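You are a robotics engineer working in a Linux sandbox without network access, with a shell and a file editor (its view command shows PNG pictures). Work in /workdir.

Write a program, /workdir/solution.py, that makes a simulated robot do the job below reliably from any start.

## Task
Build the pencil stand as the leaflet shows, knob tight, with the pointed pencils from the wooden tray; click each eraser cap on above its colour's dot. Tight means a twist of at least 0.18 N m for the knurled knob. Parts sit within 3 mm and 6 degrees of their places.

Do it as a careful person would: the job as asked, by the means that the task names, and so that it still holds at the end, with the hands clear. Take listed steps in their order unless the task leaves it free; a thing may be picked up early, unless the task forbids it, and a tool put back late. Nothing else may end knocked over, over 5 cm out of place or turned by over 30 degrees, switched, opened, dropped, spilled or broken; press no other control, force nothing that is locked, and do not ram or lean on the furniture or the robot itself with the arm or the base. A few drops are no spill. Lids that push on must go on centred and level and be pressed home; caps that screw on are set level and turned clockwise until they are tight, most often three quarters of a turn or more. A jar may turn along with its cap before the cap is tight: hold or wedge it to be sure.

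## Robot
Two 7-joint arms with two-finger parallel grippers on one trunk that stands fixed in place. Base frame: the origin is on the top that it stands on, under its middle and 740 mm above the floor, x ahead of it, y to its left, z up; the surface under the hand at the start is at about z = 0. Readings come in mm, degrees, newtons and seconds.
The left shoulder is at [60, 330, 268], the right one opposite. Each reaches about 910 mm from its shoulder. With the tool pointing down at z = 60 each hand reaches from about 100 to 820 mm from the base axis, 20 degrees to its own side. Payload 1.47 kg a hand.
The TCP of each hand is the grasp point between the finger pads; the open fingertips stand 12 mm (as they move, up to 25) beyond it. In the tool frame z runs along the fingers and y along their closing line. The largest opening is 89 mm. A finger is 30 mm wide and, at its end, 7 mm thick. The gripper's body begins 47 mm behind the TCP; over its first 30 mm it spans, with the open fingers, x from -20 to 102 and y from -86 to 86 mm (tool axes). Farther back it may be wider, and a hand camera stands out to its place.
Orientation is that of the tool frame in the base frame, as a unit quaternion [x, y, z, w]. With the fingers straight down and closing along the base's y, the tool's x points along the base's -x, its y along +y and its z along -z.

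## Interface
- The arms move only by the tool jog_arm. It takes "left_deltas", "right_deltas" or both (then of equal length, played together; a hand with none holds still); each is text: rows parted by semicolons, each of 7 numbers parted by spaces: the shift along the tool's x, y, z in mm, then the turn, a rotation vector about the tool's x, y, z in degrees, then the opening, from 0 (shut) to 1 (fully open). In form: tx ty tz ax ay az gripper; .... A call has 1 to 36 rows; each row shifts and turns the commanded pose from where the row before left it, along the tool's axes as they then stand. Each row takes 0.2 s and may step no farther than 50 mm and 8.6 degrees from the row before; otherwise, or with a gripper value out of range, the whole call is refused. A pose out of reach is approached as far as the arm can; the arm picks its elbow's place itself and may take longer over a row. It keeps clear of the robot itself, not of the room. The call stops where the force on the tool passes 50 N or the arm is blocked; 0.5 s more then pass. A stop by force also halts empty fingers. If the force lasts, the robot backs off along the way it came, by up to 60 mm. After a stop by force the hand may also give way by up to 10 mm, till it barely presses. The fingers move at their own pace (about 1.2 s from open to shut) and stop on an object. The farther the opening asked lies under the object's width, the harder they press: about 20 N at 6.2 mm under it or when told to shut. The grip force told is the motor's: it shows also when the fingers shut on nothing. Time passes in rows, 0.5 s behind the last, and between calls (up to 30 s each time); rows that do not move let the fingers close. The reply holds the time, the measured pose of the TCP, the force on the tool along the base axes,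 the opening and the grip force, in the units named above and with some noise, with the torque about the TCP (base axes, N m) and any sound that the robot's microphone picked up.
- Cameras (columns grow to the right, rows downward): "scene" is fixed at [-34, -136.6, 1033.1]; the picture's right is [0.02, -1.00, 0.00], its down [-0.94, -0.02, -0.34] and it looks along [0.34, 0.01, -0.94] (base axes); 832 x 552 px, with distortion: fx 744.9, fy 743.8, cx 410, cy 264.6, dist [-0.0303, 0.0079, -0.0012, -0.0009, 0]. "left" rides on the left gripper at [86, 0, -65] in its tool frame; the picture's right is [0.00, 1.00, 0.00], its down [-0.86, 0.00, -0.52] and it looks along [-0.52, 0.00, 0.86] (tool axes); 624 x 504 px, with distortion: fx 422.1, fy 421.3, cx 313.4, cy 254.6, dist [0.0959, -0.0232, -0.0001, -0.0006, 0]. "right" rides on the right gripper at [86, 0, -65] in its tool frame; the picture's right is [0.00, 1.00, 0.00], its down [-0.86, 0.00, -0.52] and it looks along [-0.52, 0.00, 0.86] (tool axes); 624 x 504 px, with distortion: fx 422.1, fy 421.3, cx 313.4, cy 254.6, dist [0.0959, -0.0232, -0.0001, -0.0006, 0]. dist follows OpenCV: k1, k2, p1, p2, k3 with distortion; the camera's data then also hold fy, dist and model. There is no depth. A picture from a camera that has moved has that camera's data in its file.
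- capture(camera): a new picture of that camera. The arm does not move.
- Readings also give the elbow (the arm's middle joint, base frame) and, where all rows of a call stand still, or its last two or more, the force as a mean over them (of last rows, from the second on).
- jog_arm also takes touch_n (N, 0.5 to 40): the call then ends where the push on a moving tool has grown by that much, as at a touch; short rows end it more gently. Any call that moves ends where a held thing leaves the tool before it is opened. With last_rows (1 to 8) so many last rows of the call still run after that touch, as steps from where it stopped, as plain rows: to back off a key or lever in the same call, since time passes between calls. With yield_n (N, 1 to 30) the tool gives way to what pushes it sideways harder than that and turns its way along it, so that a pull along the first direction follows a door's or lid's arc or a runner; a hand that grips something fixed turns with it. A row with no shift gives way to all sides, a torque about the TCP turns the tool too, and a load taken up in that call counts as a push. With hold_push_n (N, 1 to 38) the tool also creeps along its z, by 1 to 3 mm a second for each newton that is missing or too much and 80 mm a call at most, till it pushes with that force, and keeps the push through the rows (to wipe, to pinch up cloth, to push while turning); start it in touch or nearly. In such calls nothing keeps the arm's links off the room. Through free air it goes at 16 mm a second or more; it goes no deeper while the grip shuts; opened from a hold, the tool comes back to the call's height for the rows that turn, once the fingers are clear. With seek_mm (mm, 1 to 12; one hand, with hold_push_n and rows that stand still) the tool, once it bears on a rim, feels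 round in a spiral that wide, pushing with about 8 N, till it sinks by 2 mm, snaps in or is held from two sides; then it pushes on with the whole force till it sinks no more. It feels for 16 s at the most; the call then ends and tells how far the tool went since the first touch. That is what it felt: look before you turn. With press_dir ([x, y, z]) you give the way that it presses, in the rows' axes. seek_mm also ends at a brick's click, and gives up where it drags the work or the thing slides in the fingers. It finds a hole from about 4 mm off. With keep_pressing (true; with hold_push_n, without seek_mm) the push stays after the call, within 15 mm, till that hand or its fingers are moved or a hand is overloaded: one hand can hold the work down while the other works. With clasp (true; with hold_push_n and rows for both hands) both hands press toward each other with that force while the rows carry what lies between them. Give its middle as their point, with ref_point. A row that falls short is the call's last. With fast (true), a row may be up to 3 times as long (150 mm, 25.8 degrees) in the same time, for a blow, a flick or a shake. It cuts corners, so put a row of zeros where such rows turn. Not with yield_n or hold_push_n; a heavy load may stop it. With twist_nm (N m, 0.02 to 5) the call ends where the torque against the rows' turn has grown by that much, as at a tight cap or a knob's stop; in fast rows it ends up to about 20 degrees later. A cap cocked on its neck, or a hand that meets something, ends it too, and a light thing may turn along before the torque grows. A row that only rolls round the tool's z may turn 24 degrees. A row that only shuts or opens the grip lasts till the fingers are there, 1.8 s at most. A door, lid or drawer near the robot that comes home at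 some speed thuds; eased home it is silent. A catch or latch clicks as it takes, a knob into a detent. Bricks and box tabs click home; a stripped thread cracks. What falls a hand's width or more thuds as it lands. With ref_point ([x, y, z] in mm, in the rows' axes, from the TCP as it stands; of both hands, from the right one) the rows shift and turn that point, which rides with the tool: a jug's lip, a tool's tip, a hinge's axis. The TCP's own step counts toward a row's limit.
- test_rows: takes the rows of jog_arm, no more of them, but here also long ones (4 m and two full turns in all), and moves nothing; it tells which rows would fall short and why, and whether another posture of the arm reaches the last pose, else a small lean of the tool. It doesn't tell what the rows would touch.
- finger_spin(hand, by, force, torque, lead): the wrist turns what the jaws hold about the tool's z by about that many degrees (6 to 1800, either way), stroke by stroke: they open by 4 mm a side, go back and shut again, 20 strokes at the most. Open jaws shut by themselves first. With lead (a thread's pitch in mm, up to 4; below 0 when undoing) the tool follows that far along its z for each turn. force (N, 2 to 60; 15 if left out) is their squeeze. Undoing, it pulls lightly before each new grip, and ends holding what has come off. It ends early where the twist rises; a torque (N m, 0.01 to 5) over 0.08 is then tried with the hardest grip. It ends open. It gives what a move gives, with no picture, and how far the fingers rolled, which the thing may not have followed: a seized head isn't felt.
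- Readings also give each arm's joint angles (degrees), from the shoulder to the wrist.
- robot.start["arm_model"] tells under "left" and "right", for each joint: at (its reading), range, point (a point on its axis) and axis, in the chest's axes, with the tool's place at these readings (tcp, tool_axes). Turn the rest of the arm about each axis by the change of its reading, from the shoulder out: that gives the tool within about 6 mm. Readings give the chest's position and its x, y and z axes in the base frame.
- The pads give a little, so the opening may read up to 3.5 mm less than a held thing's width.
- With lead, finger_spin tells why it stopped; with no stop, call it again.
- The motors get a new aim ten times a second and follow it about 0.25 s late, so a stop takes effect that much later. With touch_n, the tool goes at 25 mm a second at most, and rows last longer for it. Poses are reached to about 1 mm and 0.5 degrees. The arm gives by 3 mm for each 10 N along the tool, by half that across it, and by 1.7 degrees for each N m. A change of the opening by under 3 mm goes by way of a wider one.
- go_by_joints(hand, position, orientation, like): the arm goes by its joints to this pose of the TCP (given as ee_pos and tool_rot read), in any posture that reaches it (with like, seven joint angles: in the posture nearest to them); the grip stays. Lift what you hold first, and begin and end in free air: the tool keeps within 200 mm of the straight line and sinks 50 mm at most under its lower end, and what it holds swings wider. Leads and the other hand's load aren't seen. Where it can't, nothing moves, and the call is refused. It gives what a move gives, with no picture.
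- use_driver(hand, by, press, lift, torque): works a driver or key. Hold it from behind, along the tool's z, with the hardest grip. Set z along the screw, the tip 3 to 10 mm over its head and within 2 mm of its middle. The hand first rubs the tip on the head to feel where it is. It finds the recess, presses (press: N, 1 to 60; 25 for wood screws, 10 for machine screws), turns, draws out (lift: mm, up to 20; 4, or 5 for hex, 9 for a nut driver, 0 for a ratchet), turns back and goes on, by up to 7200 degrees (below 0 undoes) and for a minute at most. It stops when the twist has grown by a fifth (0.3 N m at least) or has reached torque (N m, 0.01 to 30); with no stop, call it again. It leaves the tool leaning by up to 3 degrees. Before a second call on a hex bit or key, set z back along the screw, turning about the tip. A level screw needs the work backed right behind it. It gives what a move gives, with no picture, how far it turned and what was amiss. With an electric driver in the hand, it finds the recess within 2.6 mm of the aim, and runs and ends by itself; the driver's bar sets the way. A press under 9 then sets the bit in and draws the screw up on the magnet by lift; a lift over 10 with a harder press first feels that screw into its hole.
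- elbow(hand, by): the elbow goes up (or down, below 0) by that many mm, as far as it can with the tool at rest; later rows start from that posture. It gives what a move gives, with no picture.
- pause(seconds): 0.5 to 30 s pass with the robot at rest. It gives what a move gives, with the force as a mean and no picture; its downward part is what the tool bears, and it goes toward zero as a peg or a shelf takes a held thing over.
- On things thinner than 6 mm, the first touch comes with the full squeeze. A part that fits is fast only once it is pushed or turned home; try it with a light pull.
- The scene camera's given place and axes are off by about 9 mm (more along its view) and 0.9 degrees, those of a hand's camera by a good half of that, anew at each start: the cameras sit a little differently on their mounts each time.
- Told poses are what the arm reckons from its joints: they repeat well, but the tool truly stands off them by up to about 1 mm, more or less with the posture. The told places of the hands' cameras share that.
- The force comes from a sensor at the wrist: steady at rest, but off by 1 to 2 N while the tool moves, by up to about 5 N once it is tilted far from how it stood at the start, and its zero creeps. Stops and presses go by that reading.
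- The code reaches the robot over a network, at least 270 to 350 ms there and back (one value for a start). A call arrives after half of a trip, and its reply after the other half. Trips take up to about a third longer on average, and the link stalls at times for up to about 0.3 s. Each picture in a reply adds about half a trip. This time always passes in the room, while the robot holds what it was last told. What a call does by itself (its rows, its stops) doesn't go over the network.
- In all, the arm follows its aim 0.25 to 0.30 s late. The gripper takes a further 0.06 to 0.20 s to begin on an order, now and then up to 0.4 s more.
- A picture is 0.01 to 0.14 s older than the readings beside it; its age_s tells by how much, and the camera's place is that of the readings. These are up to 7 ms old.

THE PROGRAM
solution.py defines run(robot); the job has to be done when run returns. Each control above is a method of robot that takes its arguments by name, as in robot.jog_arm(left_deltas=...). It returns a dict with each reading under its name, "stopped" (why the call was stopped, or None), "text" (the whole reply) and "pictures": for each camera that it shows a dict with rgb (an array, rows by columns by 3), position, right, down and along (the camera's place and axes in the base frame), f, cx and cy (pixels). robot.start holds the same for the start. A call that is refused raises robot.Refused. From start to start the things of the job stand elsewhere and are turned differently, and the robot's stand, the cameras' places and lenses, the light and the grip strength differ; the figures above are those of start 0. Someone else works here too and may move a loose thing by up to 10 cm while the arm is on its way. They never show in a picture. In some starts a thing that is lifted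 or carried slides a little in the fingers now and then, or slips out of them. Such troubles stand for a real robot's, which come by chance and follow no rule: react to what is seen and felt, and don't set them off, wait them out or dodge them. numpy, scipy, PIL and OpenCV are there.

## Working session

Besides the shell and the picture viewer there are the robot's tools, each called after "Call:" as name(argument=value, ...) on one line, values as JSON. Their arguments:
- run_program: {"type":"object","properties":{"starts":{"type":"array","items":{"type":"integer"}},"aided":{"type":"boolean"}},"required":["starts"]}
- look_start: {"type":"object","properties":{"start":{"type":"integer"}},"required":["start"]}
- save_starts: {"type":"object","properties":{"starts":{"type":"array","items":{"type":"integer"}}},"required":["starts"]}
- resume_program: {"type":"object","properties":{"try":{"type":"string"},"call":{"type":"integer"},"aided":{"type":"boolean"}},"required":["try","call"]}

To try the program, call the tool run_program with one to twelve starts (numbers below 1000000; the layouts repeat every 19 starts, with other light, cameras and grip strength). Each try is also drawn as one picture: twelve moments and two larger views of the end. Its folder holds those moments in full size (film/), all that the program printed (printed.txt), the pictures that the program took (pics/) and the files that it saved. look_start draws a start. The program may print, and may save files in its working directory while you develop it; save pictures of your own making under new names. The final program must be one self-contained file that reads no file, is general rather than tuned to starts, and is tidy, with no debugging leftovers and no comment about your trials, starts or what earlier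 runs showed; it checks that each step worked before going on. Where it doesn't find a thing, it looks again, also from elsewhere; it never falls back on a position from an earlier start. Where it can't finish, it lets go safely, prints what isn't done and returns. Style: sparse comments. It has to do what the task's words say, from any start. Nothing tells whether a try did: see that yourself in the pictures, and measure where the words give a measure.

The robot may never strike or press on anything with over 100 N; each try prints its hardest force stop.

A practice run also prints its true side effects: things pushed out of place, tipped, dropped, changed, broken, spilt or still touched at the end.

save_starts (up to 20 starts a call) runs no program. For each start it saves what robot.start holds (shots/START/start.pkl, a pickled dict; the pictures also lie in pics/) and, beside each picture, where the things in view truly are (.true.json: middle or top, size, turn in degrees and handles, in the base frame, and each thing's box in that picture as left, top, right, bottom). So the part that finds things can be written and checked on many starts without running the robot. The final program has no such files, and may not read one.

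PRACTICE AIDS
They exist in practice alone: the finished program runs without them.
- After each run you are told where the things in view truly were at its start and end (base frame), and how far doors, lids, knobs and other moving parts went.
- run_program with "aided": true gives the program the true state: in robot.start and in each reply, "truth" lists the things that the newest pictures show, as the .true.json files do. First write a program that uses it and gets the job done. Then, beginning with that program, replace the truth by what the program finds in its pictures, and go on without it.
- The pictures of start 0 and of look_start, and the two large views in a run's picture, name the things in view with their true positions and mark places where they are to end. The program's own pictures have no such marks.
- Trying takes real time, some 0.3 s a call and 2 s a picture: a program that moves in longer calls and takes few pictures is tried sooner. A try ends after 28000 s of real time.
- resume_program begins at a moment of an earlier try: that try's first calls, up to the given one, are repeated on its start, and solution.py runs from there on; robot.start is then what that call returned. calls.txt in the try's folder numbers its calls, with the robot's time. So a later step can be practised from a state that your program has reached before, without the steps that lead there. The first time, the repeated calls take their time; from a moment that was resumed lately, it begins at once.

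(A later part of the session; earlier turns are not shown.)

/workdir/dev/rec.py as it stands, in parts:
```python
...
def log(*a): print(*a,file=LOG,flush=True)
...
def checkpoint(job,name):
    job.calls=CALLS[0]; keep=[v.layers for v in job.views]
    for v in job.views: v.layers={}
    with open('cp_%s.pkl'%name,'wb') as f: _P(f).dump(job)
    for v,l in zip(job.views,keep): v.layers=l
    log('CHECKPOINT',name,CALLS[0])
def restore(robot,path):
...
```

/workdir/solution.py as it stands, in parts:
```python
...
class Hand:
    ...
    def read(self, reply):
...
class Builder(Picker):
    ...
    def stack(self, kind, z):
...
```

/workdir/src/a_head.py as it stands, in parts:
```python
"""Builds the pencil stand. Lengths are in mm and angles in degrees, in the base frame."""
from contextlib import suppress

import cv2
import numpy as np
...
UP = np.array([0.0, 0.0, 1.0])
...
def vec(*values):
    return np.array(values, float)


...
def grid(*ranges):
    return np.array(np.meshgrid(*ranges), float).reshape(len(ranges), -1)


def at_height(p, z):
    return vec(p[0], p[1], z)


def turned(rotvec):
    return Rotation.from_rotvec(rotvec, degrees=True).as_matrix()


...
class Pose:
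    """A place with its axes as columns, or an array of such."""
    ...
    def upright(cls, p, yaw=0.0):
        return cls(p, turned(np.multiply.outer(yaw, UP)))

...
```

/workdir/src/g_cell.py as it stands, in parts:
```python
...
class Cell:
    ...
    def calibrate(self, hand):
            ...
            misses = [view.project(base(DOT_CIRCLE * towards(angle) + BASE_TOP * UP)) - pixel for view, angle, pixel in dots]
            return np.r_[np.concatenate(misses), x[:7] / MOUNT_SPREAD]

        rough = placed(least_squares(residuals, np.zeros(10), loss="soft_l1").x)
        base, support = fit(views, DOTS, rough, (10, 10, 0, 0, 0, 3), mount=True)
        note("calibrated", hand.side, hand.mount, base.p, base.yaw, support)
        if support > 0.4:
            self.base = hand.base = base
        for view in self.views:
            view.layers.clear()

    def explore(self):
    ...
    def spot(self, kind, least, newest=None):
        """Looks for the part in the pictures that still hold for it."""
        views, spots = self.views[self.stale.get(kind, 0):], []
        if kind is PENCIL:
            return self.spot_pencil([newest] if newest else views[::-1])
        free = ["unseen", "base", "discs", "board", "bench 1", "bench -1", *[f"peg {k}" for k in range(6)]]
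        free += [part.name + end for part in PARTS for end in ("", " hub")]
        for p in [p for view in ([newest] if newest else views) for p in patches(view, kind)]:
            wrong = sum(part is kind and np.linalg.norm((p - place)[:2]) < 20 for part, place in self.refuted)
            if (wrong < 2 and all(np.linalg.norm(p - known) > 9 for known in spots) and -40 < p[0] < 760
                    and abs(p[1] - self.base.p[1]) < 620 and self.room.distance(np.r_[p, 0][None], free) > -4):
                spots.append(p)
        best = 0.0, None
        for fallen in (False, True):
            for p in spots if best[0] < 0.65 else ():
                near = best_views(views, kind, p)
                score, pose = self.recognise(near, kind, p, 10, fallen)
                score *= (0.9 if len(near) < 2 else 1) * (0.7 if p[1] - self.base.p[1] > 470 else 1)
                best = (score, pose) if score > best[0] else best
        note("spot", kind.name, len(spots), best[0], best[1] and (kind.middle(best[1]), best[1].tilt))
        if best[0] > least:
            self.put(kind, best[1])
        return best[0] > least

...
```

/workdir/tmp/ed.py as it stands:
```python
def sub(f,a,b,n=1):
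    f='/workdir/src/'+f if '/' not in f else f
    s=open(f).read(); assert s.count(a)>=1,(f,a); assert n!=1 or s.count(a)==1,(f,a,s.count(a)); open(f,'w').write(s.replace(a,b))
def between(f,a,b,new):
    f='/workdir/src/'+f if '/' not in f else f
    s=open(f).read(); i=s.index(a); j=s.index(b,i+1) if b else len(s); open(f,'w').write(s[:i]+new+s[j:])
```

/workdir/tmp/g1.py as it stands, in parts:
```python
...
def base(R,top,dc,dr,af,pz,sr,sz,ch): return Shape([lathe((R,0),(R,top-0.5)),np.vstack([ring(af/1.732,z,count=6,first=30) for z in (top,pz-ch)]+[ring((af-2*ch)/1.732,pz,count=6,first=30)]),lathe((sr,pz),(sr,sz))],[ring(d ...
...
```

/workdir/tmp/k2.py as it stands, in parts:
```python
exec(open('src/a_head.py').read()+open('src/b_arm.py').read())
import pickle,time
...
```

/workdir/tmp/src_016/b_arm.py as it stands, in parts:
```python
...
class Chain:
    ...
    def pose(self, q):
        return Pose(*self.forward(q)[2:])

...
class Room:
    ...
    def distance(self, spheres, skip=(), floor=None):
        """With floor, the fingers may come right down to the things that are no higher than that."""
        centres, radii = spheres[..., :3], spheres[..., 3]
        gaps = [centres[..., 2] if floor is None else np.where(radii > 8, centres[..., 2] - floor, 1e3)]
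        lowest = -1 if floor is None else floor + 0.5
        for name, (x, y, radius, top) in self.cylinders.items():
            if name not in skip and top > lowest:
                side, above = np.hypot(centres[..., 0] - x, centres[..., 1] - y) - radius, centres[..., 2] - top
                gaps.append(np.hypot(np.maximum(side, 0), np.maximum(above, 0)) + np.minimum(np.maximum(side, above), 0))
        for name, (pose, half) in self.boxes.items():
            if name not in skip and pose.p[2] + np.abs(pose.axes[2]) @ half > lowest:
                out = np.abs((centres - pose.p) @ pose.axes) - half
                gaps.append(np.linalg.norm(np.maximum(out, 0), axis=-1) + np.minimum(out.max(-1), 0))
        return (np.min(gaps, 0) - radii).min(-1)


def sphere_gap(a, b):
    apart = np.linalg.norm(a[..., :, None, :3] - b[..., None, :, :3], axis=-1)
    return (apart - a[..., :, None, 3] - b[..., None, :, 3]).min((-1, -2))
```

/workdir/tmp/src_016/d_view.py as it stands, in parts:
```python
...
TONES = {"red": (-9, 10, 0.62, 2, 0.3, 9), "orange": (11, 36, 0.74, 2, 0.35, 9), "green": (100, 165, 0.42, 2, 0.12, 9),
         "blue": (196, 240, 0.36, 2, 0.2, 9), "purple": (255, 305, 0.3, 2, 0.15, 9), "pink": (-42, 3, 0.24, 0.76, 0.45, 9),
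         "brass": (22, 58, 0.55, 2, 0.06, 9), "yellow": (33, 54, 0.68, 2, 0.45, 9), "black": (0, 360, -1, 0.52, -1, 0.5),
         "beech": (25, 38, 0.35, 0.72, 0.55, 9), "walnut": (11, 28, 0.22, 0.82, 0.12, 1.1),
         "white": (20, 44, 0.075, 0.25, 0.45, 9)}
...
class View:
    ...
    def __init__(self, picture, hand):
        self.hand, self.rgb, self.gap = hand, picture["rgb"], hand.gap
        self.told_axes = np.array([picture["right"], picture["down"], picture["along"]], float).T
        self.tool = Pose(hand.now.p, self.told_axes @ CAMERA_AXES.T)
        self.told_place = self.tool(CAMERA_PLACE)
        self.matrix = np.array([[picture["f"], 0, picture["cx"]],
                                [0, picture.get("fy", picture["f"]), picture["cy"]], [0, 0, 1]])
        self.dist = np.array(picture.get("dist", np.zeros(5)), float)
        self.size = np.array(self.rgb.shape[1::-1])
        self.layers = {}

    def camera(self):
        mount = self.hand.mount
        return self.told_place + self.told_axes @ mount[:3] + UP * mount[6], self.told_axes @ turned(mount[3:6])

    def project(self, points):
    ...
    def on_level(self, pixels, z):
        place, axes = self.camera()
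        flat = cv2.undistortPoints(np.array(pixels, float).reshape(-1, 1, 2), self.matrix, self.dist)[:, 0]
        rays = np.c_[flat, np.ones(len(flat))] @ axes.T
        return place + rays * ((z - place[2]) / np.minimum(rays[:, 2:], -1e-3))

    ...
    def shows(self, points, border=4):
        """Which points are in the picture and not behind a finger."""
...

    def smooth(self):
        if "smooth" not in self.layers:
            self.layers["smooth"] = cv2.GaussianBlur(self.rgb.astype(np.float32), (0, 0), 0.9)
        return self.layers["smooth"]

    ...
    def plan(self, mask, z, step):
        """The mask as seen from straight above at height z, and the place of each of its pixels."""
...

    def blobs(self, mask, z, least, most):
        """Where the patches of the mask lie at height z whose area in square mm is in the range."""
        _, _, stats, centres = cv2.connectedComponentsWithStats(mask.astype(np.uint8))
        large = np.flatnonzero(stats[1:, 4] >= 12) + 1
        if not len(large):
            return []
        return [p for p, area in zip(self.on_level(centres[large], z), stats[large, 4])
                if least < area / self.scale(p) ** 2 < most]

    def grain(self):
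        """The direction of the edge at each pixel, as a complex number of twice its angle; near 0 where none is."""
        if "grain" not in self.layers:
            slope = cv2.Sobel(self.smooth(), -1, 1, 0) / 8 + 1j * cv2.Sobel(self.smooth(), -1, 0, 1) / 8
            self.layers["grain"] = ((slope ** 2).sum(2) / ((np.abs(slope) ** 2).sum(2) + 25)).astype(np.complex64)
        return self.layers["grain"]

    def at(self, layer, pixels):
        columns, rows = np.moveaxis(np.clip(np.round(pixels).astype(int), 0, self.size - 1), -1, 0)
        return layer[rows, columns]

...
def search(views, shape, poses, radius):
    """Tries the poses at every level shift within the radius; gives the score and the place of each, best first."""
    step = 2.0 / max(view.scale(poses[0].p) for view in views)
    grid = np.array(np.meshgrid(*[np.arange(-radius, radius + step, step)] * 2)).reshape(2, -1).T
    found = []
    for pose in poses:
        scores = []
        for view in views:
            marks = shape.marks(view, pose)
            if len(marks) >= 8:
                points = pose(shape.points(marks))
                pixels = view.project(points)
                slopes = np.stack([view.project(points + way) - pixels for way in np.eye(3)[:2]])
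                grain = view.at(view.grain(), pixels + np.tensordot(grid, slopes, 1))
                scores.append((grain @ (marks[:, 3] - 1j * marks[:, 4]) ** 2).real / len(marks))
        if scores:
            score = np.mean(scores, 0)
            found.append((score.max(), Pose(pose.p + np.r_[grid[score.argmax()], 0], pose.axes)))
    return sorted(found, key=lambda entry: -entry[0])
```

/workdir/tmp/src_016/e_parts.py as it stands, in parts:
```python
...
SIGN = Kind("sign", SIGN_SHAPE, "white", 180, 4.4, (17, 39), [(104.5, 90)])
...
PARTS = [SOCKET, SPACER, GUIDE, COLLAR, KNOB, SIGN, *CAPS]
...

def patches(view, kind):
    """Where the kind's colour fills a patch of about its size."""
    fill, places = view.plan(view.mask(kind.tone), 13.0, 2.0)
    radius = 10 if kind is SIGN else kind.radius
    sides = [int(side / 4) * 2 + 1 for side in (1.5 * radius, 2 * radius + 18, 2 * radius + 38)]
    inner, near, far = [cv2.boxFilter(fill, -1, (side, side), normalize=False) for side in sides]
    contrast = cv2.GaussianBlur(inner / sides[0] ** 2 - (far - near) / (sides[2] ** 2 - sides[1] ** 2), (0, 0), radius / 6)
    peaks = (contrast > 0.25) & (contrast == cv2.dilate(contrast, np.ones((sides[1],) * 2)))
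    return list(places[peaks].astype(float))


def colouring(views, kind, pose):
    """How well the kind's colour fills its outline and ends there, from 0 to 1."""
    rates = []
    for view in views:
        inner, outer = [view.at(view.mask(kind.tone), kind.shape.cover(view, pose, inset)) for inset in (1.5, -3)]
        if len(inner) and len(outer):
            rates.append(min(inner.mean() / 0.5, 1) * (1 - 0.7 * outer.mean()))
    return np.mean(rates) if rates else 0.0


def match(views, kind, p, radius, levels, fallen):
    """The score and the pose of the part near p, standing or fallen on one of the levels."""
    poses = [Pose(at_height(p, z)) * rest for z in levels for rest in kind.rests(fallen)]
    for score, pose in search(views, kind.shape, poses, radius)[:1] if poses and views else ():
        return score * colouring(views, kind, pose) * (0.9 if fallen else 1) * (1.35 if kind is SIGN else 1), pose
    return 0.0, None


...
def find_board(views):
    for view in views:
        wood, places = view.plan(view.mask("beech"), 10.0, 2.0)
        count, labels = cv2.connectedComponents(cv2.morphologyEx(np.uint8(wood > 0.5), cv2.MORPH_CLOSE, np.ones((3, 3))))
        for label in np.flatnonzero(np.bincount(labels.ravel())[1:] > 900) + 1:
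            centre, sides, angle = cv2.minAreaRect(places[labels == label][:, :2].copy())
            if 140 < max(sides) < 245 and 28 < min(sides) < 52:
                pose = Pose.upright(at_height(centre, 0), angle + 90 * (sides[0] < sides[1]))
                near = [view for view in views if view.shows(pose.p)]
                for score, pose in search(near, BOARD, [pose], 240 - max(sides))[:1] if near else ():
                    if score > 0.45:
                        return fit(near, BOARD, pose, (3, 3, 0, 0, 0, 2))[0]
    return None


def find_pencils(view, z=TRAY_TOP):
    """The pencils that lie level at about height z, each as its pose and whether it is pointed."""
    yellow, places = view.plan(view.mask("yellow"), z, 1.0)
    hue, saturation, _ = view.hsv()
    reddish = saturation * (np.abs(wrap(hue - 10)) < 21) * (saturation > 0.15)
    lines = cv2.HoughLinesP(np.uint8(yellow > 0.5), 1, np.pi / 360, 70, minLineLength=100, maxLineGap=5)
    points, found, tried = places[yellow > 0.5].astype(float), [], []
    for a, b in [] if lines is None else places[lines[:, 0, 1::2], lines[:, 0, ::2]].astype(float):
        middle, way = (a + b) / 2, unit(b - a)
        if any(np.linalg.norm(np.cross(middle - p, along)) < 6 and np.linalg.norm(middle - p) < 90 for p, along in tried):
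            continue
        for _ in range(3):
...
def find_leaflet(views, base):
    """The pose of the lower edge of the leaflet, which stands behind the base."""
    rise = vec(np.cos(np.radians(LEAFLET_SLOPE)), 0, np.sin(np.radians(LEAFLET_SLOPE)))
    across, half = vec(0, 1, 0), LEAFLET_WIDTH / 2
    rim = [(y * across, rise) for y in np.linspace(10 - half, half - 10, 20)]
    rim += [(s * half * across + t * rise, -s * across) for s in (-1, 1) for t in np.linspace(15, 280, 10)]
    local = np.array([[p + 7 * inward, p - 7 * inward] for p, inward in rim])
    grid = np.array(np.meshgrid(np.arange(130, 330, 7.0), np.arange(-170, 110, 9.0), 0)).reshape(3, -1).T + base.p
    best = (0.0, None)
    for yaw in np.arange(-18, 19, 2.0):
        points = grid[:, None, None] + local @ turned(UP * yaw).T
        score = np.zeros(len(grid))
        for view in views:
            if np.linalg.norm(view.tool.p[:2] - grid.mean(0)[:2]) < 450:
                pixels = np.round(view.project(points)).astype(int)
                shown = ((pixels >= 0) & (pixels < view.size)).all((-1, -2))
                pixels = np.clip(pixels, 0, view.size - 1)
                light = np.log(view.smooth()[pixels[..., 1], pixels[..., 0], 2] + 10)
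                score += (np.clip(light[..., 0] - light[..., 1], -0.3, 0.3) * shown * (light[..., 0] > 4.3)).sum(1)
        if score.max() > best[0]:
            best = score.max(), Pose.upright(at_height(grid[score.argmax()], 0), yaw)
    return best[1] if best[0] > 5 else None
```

Call:
run_program(starts=[0,1,5,6,7,8,11,13,14,15,16,17], aided=true)

```text
start 0: the simulator could not run this start; take another

start 1: the simulator could not run this start; take another

start 5: the simulator could not run this start; take another

start 6: the program ran to its end; ended at 1421 s after 572 calls; force stops 0; side effects: none; picture: runs/019_start6/film.png
truly, at the start (base frame, mm): socket disc middle [223.0, 276.0, 14.0], turned -159.0 degrees; brass spacer middle [484.0, 111.0, 13.0], turned -161.0 degrees; guide disc middle [186.0, 439.0, 13.0], turned 113.0 degrees; top collar middle [351.0, 259.0, 10.0], turned 145.0 degrees; pointed pencil middle [331.0, -44.0, 35.0], turned 174.0 degrees; pointed pencil middle [330.0, -76.0, 35.0], turned -6.0 degrees; pointed pencil middle [323.0, -140.0, 35.0], turned 174.0 degrees; pointed pencil middle [319.0, -171.0, 35.0], turned 174.0 degrees; pointed pencil middle [314.0, -235.0, 34.0], turned -6.0 degrees; pointed pencil middle [307.0, -267.0, 35.0], turned 174.0 degrees; knurled knob middle [396.0, 317.0, 13.0], turned -105.0 degrees; small sign middle [463.0, 494.0, 20.0], turned -28.0 degrees; eraser cap middle [564.0, 329.0, 13.0], turned -105.0 degrees; eraser cap middle [412.0, 426.0, 13.0], turned 162.0 degrees; eraser cap middle [606.0, 331.0, 13.0], turned 29.0 degrees; eraser cap middle [429.0, 25.0, 13.0], turned -73.0 degrees
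truly, at the end (base frame, mm): socket disc middle [320.0, 105.0, 28.0], turned -90.0 degrees; guide disc middle [320.0, 105.0, 81.0], turned 29.0 degrees; top collar middle [320.0, 104.0, 104.0], turned 144.0 degrees; pointed pencil middle [357.0, 127.0, 113.0], turned 165.0 degrees; pointed pencil middle [280.0, 82.0, 113.0], turned 30.0 degrees; pointed pencil middle [321.0, 150.0, 113.0], turned 15.0 degrees; pointed pencil middle [282.0, 126.0, 113.0], turned 104.0 degrees; pointed pencil middle [358.0, 84.0, 113.0], turned 165.0 degrees; pointed pencil middle [318.0, 61.0, 113.0], turned 119.0 degrees; knurled knob middle [320.0, 105.0, 126.0], turned -170.0 degrees; small sign middle [320.0, 105.0, 150.0], turned -90.0 degrees; eraser cap middle [318.0, 61.0, 210.0], turned -89.0 degrees; eraser cap middle [358.0, 85.0, 210.0], turned 66.0 degrees; eraser cap middle [357.0, 127.0, 210.0], turned -90.0 degrees; eraser cap middle [322.0, 150.0, 210.0], turned -114.0 degrees; eraser cap middle [282.0, 125.0, 210.0], turned 90.0 degrees

start 7: the simulator could not run this start; take another

start 8: the simulator could not run this start; take another

start 11: the simulator could not run this start; take another

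start 13: the simulator could not run this start; take another

start 14: the program ran to its end; ended at 1600 s after 658 calls; force stops 0; side effects: none; picture: runs/019_start14/film.png
truly, at the start (base frame, mm): socket disc middle [330.0, 459.0, 14.0], turned -97.0 degrees; brass spacer middle [388.0, 575.0, 13.0], turned -91.0 degrees; guide disc middle [282.0, 607.0, 13.0], turned -87.0 degrees; top collar middle [444.0, 368.0, 10.0], turned 40.0 degrees; pointed pencil middle [202.0, 142.0, 35.0], turned -176.0 degrees; pointed pencil middle [206.0, 111.0, 35.0], turned 4.0 degrees; pointed pencil middle [210.0, 47.0, 35.0], turned -176.0 degrees; pointed pencil middle [211.0, 15.0, 35.0], turned -176.0 degrees; pointed pencil middle [217.0, -49.0, 34.0], turned 4.0 degrees; pointed pencil middle [215.0, -81.0, 35.0], turned -176.0 degrees; knurled knob middle [466.0, 742.0, 13.0], turned -110.0 degrees; small sign middle [588.0, 611.0, 20.0], turned 24.0 degrees; eraser cap middle [164.0, 503.0, 13.0], turned -49.0 degrees; eraser cap middle [428.0, 500.0, 13.0], turned -99.0 degrees; eraser cap middle [388.0, 631.0, 13.0], turned 19.0 degrees; eraser cap middle [534.0, 486.0, 13.0], turned -159.0 degrees
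truly, at the end (base frame, mm): socket disc middle [321.0, 305.0, 28.0], turned -90.0 degrees; guide disc middle [321.0, 305.0, 81.0], turned -150.0 degrees; top collar middle [320.0, 305.0, 104.0], turned 10.0 degrees; pointed pencil middle [283.0, 282.0, 113.0], turned 75.0 degrees; pointed pencil middle [322.0, 260.0, 113.0], turned 75.0 degrees; pointed pencil middle [322.0, 348.0, 113.0], turned 134.0 degrees; pointed pencil middle [358.0, 328.0, 113.0], turned 120.0 degrees; pointed pencil middle [282.0, 325.0, 113.0], turned 121.0 degrees; pointed pencil middle [360.0, 282.0, 113.0], turned 164.0 degrees; knurled knob middle [320.0, 305.0, 126.0], turned -176.0 degrees; small sign middle [320.0, 305.0, 150.0], turned -90.0 degrees; eraser cap middle [323.0, 258.0, 210.0], turned -91.0 degrees; eraser cap middle [362.0, 282.0, 210.0], turned -89.0 degrees; eraser cap middle [357.0, 330.0, 210.0], turned -90.0 degrees; eraser cap middle [324.0, 347.0, 210.0], turned 91.0 degrees; eraser cap middle [281.0, 323.0, 210.0], turned 91.0 degrees

start 15: the simulator could not run this start; take another

start 16: the program ran to its end; ended at 1677 s after 692 calls; force stops 0; side effects: none; picture: runs/019_start16/film.png
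truly, at the start (base frame, mm): socket disc middle [307.0, -42.0, 14.0], turned -90.0 degrees; brass spacer middle [414.0, -54.0, 13.0], turned 155.0 degrees; guide disc middle [179.0, 137.0, 13.0], turned -67.0 degrees; top collar middle [659.0, 58.0, 10.0], turned 155.0 degrees; pointed pencil middle [282.0, -362.0, 35.0], turned -171.0 degrees; pointed pencil middle [289.0, -394.0, 35.0], turned 9.0 degrees; pointed pencil middle [299.0, -457.0, 35.0], turned -171.0 degrees; pointed pencil middle [303.0, -489.0, 35.0], turned -171.0 degrees; pointed pencil middle [315.0, -551.0, 34.0], turned 9.0 degrees; pointed pencil middle [316.0, -584.0, 35.0], turned -171.0 degrees; knurled knob middle [461.0, 203.0, 13.0], turned -84.0 degrees; small sign middle [339.0, 128.0, 20.0], turned 71.0 degrees; eraser cap middle [551.0, 29.0, 13.0], turned 17.0 degrees; eraser cap middle [399.0, 79.0, 13.0], turned 35.0 degrees; eraser cap middle [513.0, -298.0, 13.0], turned 45.0 degrees; eraser cap middle [161.0, -179.0, 13.0], turned -145.0 degrees
truly, at the end (base frame, mm): socket disc middle [320.0, -195.0, 28.0], turned -30.0 degrees; guide disc middle [320.0, -195.0, 81.0], turned -90.0 degrees; top collar middle [320.0, -195.0, 104.0], turned 49.0 degrees; pointed pencil middle [282.0, -172.0, 113.0], turned -61.0 degrees; pointed pencil middle [282.0, -216.0, 113.0], turned 90.0 degrees; pointed pencil middle [322.0, -239.0, 113.0], turned 120.0 degrees; pointed pencil middle [359.0, -218.0, 113.0], turned 119.0 degrees; pointed pencil middle [359.0, -172.0, 113.0], turned 134.0 degrees; pointed pencil middle [321.0, -150.0, 113.0], turned -119.0 degrees; knurled knob middle [320.0, -195.0, 126.0], turned -155.0 degrees; small sign middle [320.0, -195.0, 150.0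], turned 90.0 degrees; eraser cap middle [324.0, -239.0, 210.0], turned -88.0 degrees; eraser cap middle [361.0, -220.0, 210.0], turned -90.0 degrees; eraser cap middle [359.0, -171.0, 210.0], turned 89.0 degrees; eraser cap middle [323.0, -149.0, 210.0], turned -89.0 degrees; eraser cap middle [281.0, -170.0, 210.0], turned -89.0 degrees

start 17: the simulator could not run this start; take another
```

```bash
cd /workdir; ls -d runs/019*; for d in runs/019*; do echo $d $(ls $d | wc -l) $(tail -1 $d/log.txt 2>/dev/null | cut -c1-150) $(cat $d/printed.txt 2>/dev/null | head -3); done; df -h /workdir /tmp | tail -2; free -g | head -2
```

```text
runs/019_start0
runs/019_start1
runs/019_start11
runs/019_start13
runs/019_start14
runs/019_start15
runs/019_start16
runs/019_start17
runs/019_start5
runs/019_start6
runs/019_start7
runs/019_start8
runs/019_start0 59 view 48 mount call 258
runs/019_start1 47 STEP 5 knob real 1210 cpu 90
runs/019_start11 59 view 48 survey call 234
runs/019_start13 21 # spot red cap 6 0.86 (array([380.02, 493.83, 13. ]), 0.0)
runs/019_start14 151 FINISHED real 3082 cpu 224
runs/019_start15 66 STEP 8 pencil 1 real 1740 cpu 115
runs/019_start16 156 FINISHED real 3077 cpu 218
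runs/019_start17 35 # sight guide disc 1 0.88 (array([100.89, 200.44, 0. ]), 0.0)
runs/019_start5 37 # PUT DOWN [220. 179.46 13. ] 0.0
runs/019_start6 136 FINISHED real 2900 cpu 197
runs/019_start7 54 view 43 look_at call 223
runs/019_start8 21 # spot guide disc 6 0.89 (array([292.21, 259.59, 13. ]), 0.0)
/dev/vda        252G   12G   70G  14% /
/dev/vda        252G   12G   70G  14% /
               total        used        free      shared  buff/cache   available
Mem:               3           0           2           0           1           3
```

View /workdir/runs/019_start6/film.png

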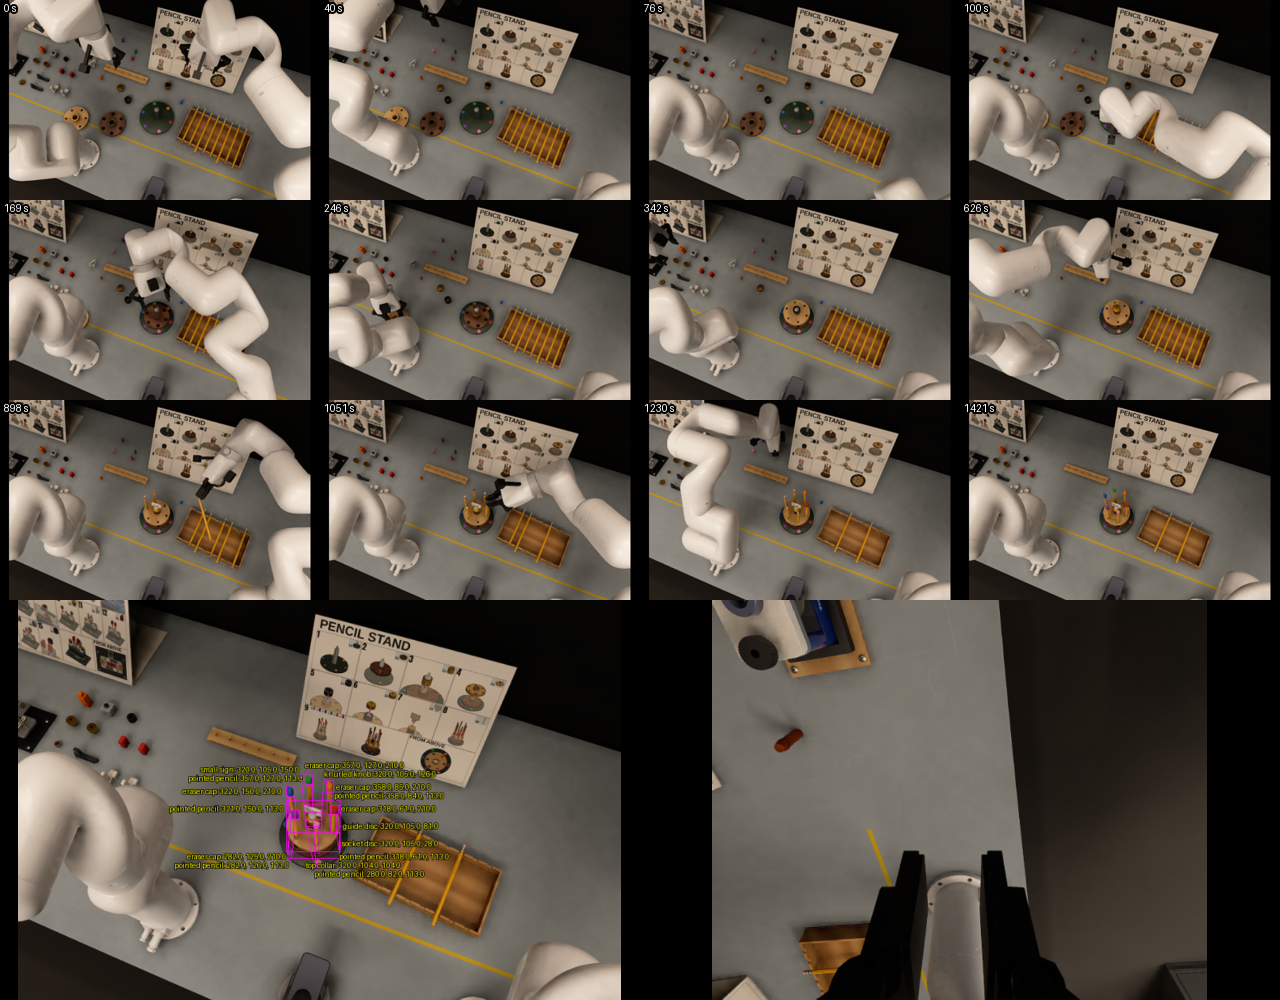

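```bash
cd /workdir && python3 - <<'E'
exec(open('/workdir/tmp/ed.py').read())
sub('a_head.py','from contextlib import suppress\n','from contextlib import suppress\nfrom functools import lru_cache\n')
f='d_view.py'
sub(f,'''        self.layers = {}
''','')
between(f,'    def smooth(','    def blobs(','''    @lru_cache(6)
    def smooth(self):
        return cv2.GaussianBlur(self.rgb.astype(np.float32), (0, 0), 0.9)

    @lru_cache(6)
    def hsv(self):
        """Hue, saturation and brightness, with the table as neutral grey of brightness 1."""
        pixels = cv2.blur(self.smooth(), (5, 5))[::3, ::3].reshape(-1, 3)
        pixels = pixels[(pixels.min(1) > 45) & (pixels.max(1) < 215)]
        casts = np.log(pixels[:, [0, 2]] / pixels[:, 1:2])
        counts, edges, _ = np.histogram2d(*casts.T, bins=44, range=[[-0.22, 0.22]] * 2)
        peak = edges[list(np.unravel_index(cv2.GaussianBlur(counts, (0, 0), 1.2).argmax(), counts.shape))]
        grey = pixels[np.linalg.norm(casts - peak - 0.005, axis=1) < 0.035]
        table = np.median(grey, 0) if len(grey) > 300 else vec(110, 106, 100)
        return cv2.split(cv2.cvtColor((self.smooth() / table).astype(np.float32), cv2.COLOR_RGB2HSV))

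    @lru_cache(40)
    def mask(self, tone):
        hue, saturation, value = self.hsv()
        first, last, pale, vivid, dark, bright = TONES[tone]
        return (((hue - first) % 360 <= last - first) & (saturation > pale) & (saturation < vivid)
                & (value > dark) & (value < bright))

    def level(self, z, step):
        """A grid of places at height z, and the pixel that shows each."""
        corners = self.on_level(vec(0, 0, 1, 0, 1, 1, 0, 1).reshape(4, 2) * self.size, z)[:, :2]
        eye = self.camera()[0][:2]
        low, high = np.maximum(corners.min(0), eye - 480), np.minimum(corners.max(0), eye + 480)
        ranges = [np.arange(a, max(a, b) + step, step, dtype=np.float32) for a, b in zip(low, high)]
        places = np.stack(np.meshgrid(*ranges, np.float32(z)), -1)[:, :, 0]
        pixels = [np.where(self.shows(rows)[..., None], self.project(rows), -9) for rows in np.array_split(places, 32)]
        return places, np.concatenate(pixels, dtype=np.float32)

    def from_above(self, tone, pixels):
        return cv2.remap(self.mask(tone).astype(np.float32), pixels, None, cv2.INTER_LINEAR)

''')
between(f,'    def grain(','    def at(','''    @lru_cache(6)
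    def grain(self):
        """The direction of the edge at each pixel, as a complex number of twice its angle; near 0 where none is."""
        slope = cv2.Sobel(self.smooth(), -1, 1, 0) / 8 + 1j * cv2.Sobel(self.smooth(), -1, 0, 1) / 8
        return ((slope ** 2).sum(2) / ((np.abs(slope) ** 2).sum(2) + 25)).astype(np.complex64)

''')
f='e_parts.py'
between(f,'def patches(','def colouring(','''@lru_cache(None)
def patches(view):
    """For each kind, where its colour fills a patch of about its size."""
    (places, pixels), found = view.level(13.0, 2.0), {}
    for kind in PARTS:
        fill, radius = view.from_above(kind.tone, pixels), 10 if kind is SIGN else kind.radius
        sides = [int(side / 4) * 2 + 1 for side in (1.5 * radius, 2 * radius + 18, 2 * radius + 38)]
        inner, near, far = [cv2.boxFilter(fill, -1, (side, side), normalize=False) for side in sides]
        contrast = cv2.GaussianBlur(inner / sides[0] ** 2 - (far - near) / (sides[2] ** 2 - sides[1] ** 2), (0, 0), radius / 6)
        peaks = (contrast > 0.25) & (contrast == cv2.dilate(contrast, np.ones((sides[1],) * 2)))
        found[kind] = places[peaks].astype(float)
    return found


''')
sub(f,'''        wood, places = view.plan(view.mask("beech"), 10.0, 2.0)
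        count, labels = cv2.connectedComponents(cv2.morphologyEx(np.uint8(wood > 0.5), cv2.MORPH_CLOSE, np.ones((3, 3))))
''','''        places, pixels = view.level(10.0, 2.0)
        wood = cv2.morphologyEx(np.uint8(view.from_above("beech", pixels) > 0.5), cv2.MORPH_CLOSE, np.ones((3, 3)))
        _, labels = cv2.connectedComponents(wood)
''')
sub(f,'''    yellow, places = view.plan(view.mask("yellow"), z, 1.0)
''','''    places, pixels = view.level(z, 1.0)
    yellow = view.from_above("yellow", pixels)
''')
sub(f,'''            if np.linalg.norm(view.tool.p[:2] - grid.mean(0)[:2]) < 450:
''','''            if np.linalg.norm(view.tool.p[:2] - grid.mean(0)[:2]) < 450:
''')
between(f,'    grid = np.array(np.meshgrid(np.arange(130',None,'''    places, yaws = base.p + grid(np.arange(130, 330, 7), np.arange(-170, 110, 9), 0).T, np.arange(-18, 19, 2.0)
    scores = np.zeros((len(yaws), len(places)))
    for view in views:
        for score, yaw in zip(scores, yaws) if np.linalg.norm(view.tool.p[:2] - places.mean(0)[:2]) < 450 else ():
            pixels = view.project(places[:, None, None] + local @ turned(UP * yaw).T)
            shown = ((pixels >= 0) & (pixels < view.size)).all((-1, -2))
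            light = np.log(view.at(view.smooth()[..., 2], pixels) + 10)
            score += (np.clip(light[..., 0] - light[..., 1], -0.3, 0.3) * shown * (light[..., 0] > 4.3)).sum(1)
    turn, place = np.unravel_index(scores.argmax(), scores.shape)
    return Pose.upright(at_height(places[place], 0), yaws[turn]) if scores.max() > 5 else None
''')
sub('d_view.py','''    grid = np.array(np.meshgrid(*[np.arange(-radius, radius + step, step)] * 2)).reshape(2, -1).T
''','''    shifts = grid(*[np.arange(-radius, radius + step, step)] * 2).T
''')
sub('d_view.py','np.tensordot(grid,','np.tensordot(shifts,'); sub('d_view.py','np.r_[grid[score','np.r_[shifts[score')
f='g_cell.py'
sub(f,'patches(view, kind)','patches(view)[kind]')
sub(f,'''        for view in self.views:
            view.layers.clear()
''','')
f='b_arm.py'
sub(f,'gaps = [centres[..., 2] if floor is None else np.where(radii > 8, centres[..., 2] - floor, 1e3)]','gaps = centres[..., 2] if floor is None else np.where(radii > 8, centres[..., 2] - floor, 1e3)')
sub(f,'''                gaps.append(np.hypot(np.maximum(side, 0), np.maximum(above, 0)) + np.minimum(np.maximum(side, above), 0))
''','''                gaps = np.minimum(gaps, outside(np.stack([side, above], -1)))
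''')
sub(f,'''                out = np.abs((centres - pose.p) @ pose.axes) - half
                gaps.append(np.linalg.norm(np.maximum(out, 0), axis=-1) + np.minimum(out.max(-1), 0))
        return (np.min(gaps, 0) - radii).min(-1)
''','''                gaps = np.minimum(gaps, outside(np.abs((centres - pose.p) @ pose.axes) - half))
        return (gaps - radii).min(-1)


def outside(excess):
    """The signed distance from a body whose faces are exceeded by that much."""
    return np.linalg.norm(np.maximum(excess, 0), axis=-1) + np.minimum(excess.max(-1), 0)
''')
between(f,'def sphere_gap',None,'''def sphere_gap(a, b):
    gaps = [np.linalg.norm(a[..., :3] - ball[..., None, :3], axis=-1) - a[..., 3] - ball[..., 3:] for ball in np.moveaxis(b, -2, 0)]
    return np.min([gap.min(-1) for gap in gaps], 0)
''')
sub(f,'''    gaps = [np.linalg.norm(a[..., :3] - ball[..., None, :3], axis=-1) - a[..., 3] - ball[..., 3:] for ball in np.moveaxis(b, -2, 0)]
    return np.min([gap.min(-1) for gap in gaps], 0)
''','''    return np.min([(np.linalg.norm(a[..., :3] - ball[..., None, :3], axis=-1) - a[..., 3]).min(-1) - ball[..., 3]
                   for ball in np.moveaxis(b, -2, 0)], 0)
''')
f='/workdir/dev/rec.py'
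sub(f,'''    job.calls=CALLS[0]; keep=[v.layers for v in job.views]
    for v in job.views: v.layers={}
''','''    job.calls=CALLS[0]
''')
sub(f,'''    for v,l in zip(job.views,keep): v.layers=l
''','')
E
grep -n "layers\|\.plan(" src/*.py dev/*.py; ./mk.sh "" 99;  python3 tmp/mem.py runs/019_start6 /workdir/solution.py; W=170 ./lg.sh 019_start6 | grep -v "^[0-9]" | sed -n 1,200p | grep -v "refined\|CHECKP" | cut -c1-150 | tail -150 > tmp/l.txt; wc tmp/l.txt
```

```text
src/h_grip.py:184:                plan = self.plan(kind, seen, seat, [self.views[-1].hand])
finding the kit 16 240 MB 51 | socket disc 18 240 MB 52 | brass spacer 20 240 MB 53 | guide disc 22 240 MB 54 | top collar 24 242 MB 56 | knob 26 246 MB 58 | sign 28 250 MB 59 | finding the holes 28 250 MB 59 | pencil 1 30 252 MB 63 | pencil 2 32 255 MB 66 | pencil 3 34 255 MB 67 | pencil 4 36 263 MB 69 | pencil 5 38 266 MB 70 | pencil 6 40 273 MB 75 | red cap 42 273 MB 77 | orange cap 44 273 MB 79 | green cap 46 273 MB 80 | blue cap 48 277 MB 82 | purple cap 50 277 MB 84 | pink cap 52 280 MB 87 |  150 1849 9945 tmp/l.txt
```

```bash
cd /workdir && cat > sm.py <<'E'
# sm.py run-glob : one line of events for each run
import sys,glob,re
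for d in sorted(glob.glob('/workdir/runs/'+sys.argv[1]),key=lambda d:(d.split('/')[-1][:3],int(d.split('start')[-1]))):
    try: L=open(d+'/log.txt').read().split('\n')
    except OSError: print(d,'no log'); continue
    out=[]; step=None; ev=[]; n={}
    def flush():
        extra=[f'{k}x{v}' for k,v in n.items() if v>{'lowered':1,'sunk':2,'gripped':1,'check':1,'inspect':1,'survey':0 if step!='0' else 99,'top':1 if int(step)<14 else 1}[k]]
        if ev or extra: out.append(f'[{step}: '+' '.join(ev+extra)+']')
    for l in L:
        m=re.match(r'STEP (\d+)',l)
        if m:
            if step is not None: flush()
            step=m[1]; ev=[]; n={}; continue
        for k,w in (('lowered','# lowered'),('sunk','# sunk'),('gripped','# gripped'),('check','# check'),('inspect','# sight .* 1 0'),('survey','view \\d+ survey'),('top','# top')):
            if re.search(w,l): n[k]=n.get(k,0)+1
        for w in ('DROPPED','PUT DOWN','REFUSED','SLIP','meet','thud','crack','blocked','passed 50','short'):
            if w in l and not l.startswith(('  File','    ')): ev.append(w.replace(' ','_'))
        if re.search('# plan.*(Clearing|Notch|None)',l): ev.append('relay')
    if step is not None: flush()
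    last=[l for l in L if l.strip()][-1]
    t=[m[1] for l in L for m in [re.match(r'\d+ (\d+)s',l)] if m][-1:]
    print(d.split('/')[-1],t,' '.join(out),'=>',last[:90] if last.startswith(('FINISHED','Trouble','Blocked','__')) or 'Error' in last or 'Trouble' in last else 'CUT at %s'%step)
E
python3 sm.py '019*'; grep -h "# check\|# top" runs/019_start{6,14,16}/log.txt | awk '{printf "%s | ", substr($0,5,95); if(NR%2==0) print ""}' | head -40
```

```text
019_start0 ['734'] [3: inspectx3 grippedx2 loweredx5] => CUT at 6
019_start1 ['346']  => CUT at 5
019_start5 ['225'] [3: SLIP PUT_DOWN] => CUT at 3
019_start6 ['1421'] [9: SLIP] [18: SLIP SLIP] [19: SLIP SLIP] => FINISHED real 2900 cpu 197
019_start7 ['659'] [2: loweredx3] [4: REFUSED meet short REFUSED meet short inspectx2] => CUT at 6
019_start8 ['108']  => CUT at 0
019_start11 ['665'] [3: SLIP] [4: loweredx6] [5: relay inspectx2] [6: inspectx2 surveyx2] => CUT at 6
019_start13 ['97']  => CUT at 0
019_start14 ['1600'] [3: inspectx2 surveyx1 loweredx7] [6: inspectx2] [8: SLIP PUT_DOWN SLIP SLIP PUT_DOWN grippedx3 sunkx8] [12: surveyx2] [18: SLIP SLIP] [19: SLIP SLIP] => FINISHED real 3082 cpu 224
019_start15 ['717'] [1: inspectx2 surveyx1] [6: inspectx2 surveyx1] => CUT at 8
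019_start16 ['1677'] [4: inspectx2] [5: DROPPED inspectx2 grippedx2 surveyx7 loweredx4] [8: SLIP PUT_DOWN SLIP grippedx2 sunkx9] [9: SLIP SLIP] [10: SLIP sunkx3] [11: surveyx5] [12: SLIP] [18: SLIP SLIP] [19: SLIP SLIP] => FINISHED real 3077 cpu 218
019_start17 ['246']  => CUT at 3
check socket disc [-0.45  0.62 -0.76] 0.07 support 0.58 colour 0.99 | check brass spacer [0.03 0.92 0.34] 0.0 support 0.71 colour 0.68 | 
check guide disc [-0.16 -0.05 -0.47] -0.07 support 0.81 colour 1.0 | check top collar [0.24 0.03 0.53] 0.0 support 0.89 colour 0.96 | 
check knob [-0.28  0.68  0.26] 0.0 support 0.6 colour 0.52 | check sign [-0.6   0.56 -0.85] 0.44 support 0.93 colour 0.99 | 
top 0.62 0.89 [ -2.14   0.46 190.  ] 19.2 0.39 | top 0.64 0.79 [ -0.46   0.82 190.  ] 21.06 0.52 | 
top 0.77 0.92 [  1.2    2.58 190.  ] 19.08 0.39 | top 0.68 0.89 [ -0.93  -2.06 190.  ] 18.91 0.39 | 
top 0.43 0.92 [ -2.95   1.36 190.  ] 19.17 0.4 | top 0.67 0.74 [ -3.08  -1.66 190.  ] 20.97 0.51 | 
top 0.66 0.86 [ -2.69   1.09 190.  ] 19.56 0.51 | check red cap [ 1.57 -0.95  2.08] 0.67 support 1.0 colour 1.0 | 
top 0.77 0.94 [  1.4    2.52 190.  ] 19.22 0.44 | check orange cap [-1.87  0.09 -1.18] -4.96 support 0.83 colour 0.89 | 
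top 0.66 0.92 [ -2.19   0.77 190.  ] 19.89 0.45 | check green cap [ 1.54 -0.44  2.31] 0.08 support 0.98 colour 1.0 | 
top 0.67 0.89 [ -0.35   1.21 190.  ] 20.19 0.46 | check blue cap [-0.44  0.56 -0.79] 0.93 support 0.78 colour 1.0 | 
top 0.63 0.83 [ -0.74  -2.07 190.  ] 19.19 0.46 | check purple cap [ 1.45 -0.67  2.25] 0.33 support 1.0 colour 1.0 | 
top 0.68 0.81 [ -3.28  -2.07 190.  ] 19.14 0.51 | check pink cap [-1.7  -0.43 -2.22] 2.11 support 0.88 colour 1.0 | 
check socket disc [-0.6  -0.12 -0.97] -0.06 support 0.69 colour 1.0 | check brass spacer [ 0.01  0.11 -0.41] 0.0 support 0.66 colour 1.0 | 
check guide disc [ 0.56 -0.33 -0.3 ] -0.07 support 0.82 colour 1.0 | check top collar [ 0.38 -0.15  0.42] 0.0 support 1.0 colour 1.0 | 
check knob [-1.19 -0.09  1.31] 0.0 support 0.62 colour 0.6 | check sign [ 0.19  0.58 -1.05] 0.67 support 0.96 colour 0.99 | 
top 0.52 0.75 [ -0.83  -1.33 190.  ] 18.47 0.43 | top 0.49 0.75 [ -2.21   4.18 190.  ] 19.08 0.43 | 
top 0.78 0.9 [ -0.76  -3.49 190.  ] 19.55 0.64 | top 0.67 0.82 [  1.34  -0.05 190.  ] 19.88 0.62 | 
top 0.7 0.87 [  2.07  -0.1  190.  ] 19.12 0.42 | top 0.75 0.85 [  2.25  -1.96 190.  ] 18.58 0.44 | 
top 0.72 0.98 [  2.77  -2.38 190.  ] 19.7 0.55 | check red cap [-1.27  0.35  0.39] -0.29 support 0.96 colour 1.0 | 
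top 0.61 0.95 [  2.83  -0.62 190.  ] 19.12 0.45 | check orange cap [-0.14 -0.19 -0.02] 0.97 support 0.95 colour 0.88 | 
top 0.64 0.87 [ -2.26   3.88 190.  ] 18.77 0.44 | check green cap [ 0.89 -1.04  1.47] -0.25 support 0.93 colour 1.0 | 
top 0.77 1.0 [ -0.51  -1.6  190.  ] 19.05 0.45 | check blue cap [ 2.15 -0.66 -0.89] 1.17 support 0.95 colour 1.0 | 
top 0.74 0.97 [ -1.18  -3.99 190.  ] 18.45 0.48 | check purple cap [ 0.13 -0.06  1.59] 1.22 support 0.96 colour 1.0 | 
top 0.75 0.92 [  2.57  -0.38 190.  ] 18.03 0.48 | check pink cap [-0.62 -1.95  0.52] -0.58 support 0.96 colour 1.0 | 
check socket disc [-0.24  0.78 -0.69] 0.17 support 0.58 colour 1.0 | check brass spacer [ 0.04 -0.48 -0.39] 0.0 support 0.63 colour 0.93 | 
check guide disc [ 0.49 -0.09 -0.27] 0.48 support 0.87 colour 1.0 | check top collar [ 0.02 -0.92  0.58] 0.0 support 0.91 colour 1.0 | 
check knob [-0.03 -0.03 -1.08] 0.0 support 0.78 colour 0.88 | check sign [ 0.14  0.2  -0.24] -0.48 support 0.97 colour 0.99 | 
top 0.55 0.88 [ -0.94   2.32 190.  ] 18.72 0.37 | top 0.52 0.7 [  2.76  -3.01 190.  ] 19.45 0.39 | 
top 0.79 0.79 [  0.63   1.97 190.  ] 21.02 0.49 | top 0.6 0.84 [  3.04   1.11 190.  ] 19.09 0.39 | 
top 0.81 0.86 [ -0.66   1.89 190.  ] 19.31 0.41 | top 0.73 0.83 [ -0.17   2.43 190.  ] 19.95 0.35 | 
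top 0.69 0.91 [  2.85   1.31 190.  ] 19.77 0.41 | check red cap [-0.59 -0.03  0.1 ] 2.1 support 0.95 colour 1.0 | 
top 0.72 0.95 [  2.55  -2.96 190.  ] 19.38 0.39 | check orange cap [-0.58  0.43 -0.61] 0.26 support 0.93 colour 0.84 | 
top 0.71 0.95 [ -0.96   2.62 190.  ] 20.11 0.41 | check green cap [ 1.53 -0.31  1.42] -1.4 support 0.9 colour 1.0 | 
top 0.58 0.88 [  3.95   1.73 190.  ] 19.59 0.4 | check blue cap [-1.82  0.12 -1.05] 1.38 support 0.95 colour 1.0 | 
top 0.66 0.92 [ -0.74   2.49 190.  ] 19.26 0.4 | check purple cap [0.61 0.55 1.  ] 0.84 support 0.98 colour 1.0 | 
top 0.73 0.98 [  0.38   2.83 190.  ] 19.83 0.48 | check pink cap [-0.81 -0.61 -0.06] -2.34 support 0.76 colour 1.0 | 
```

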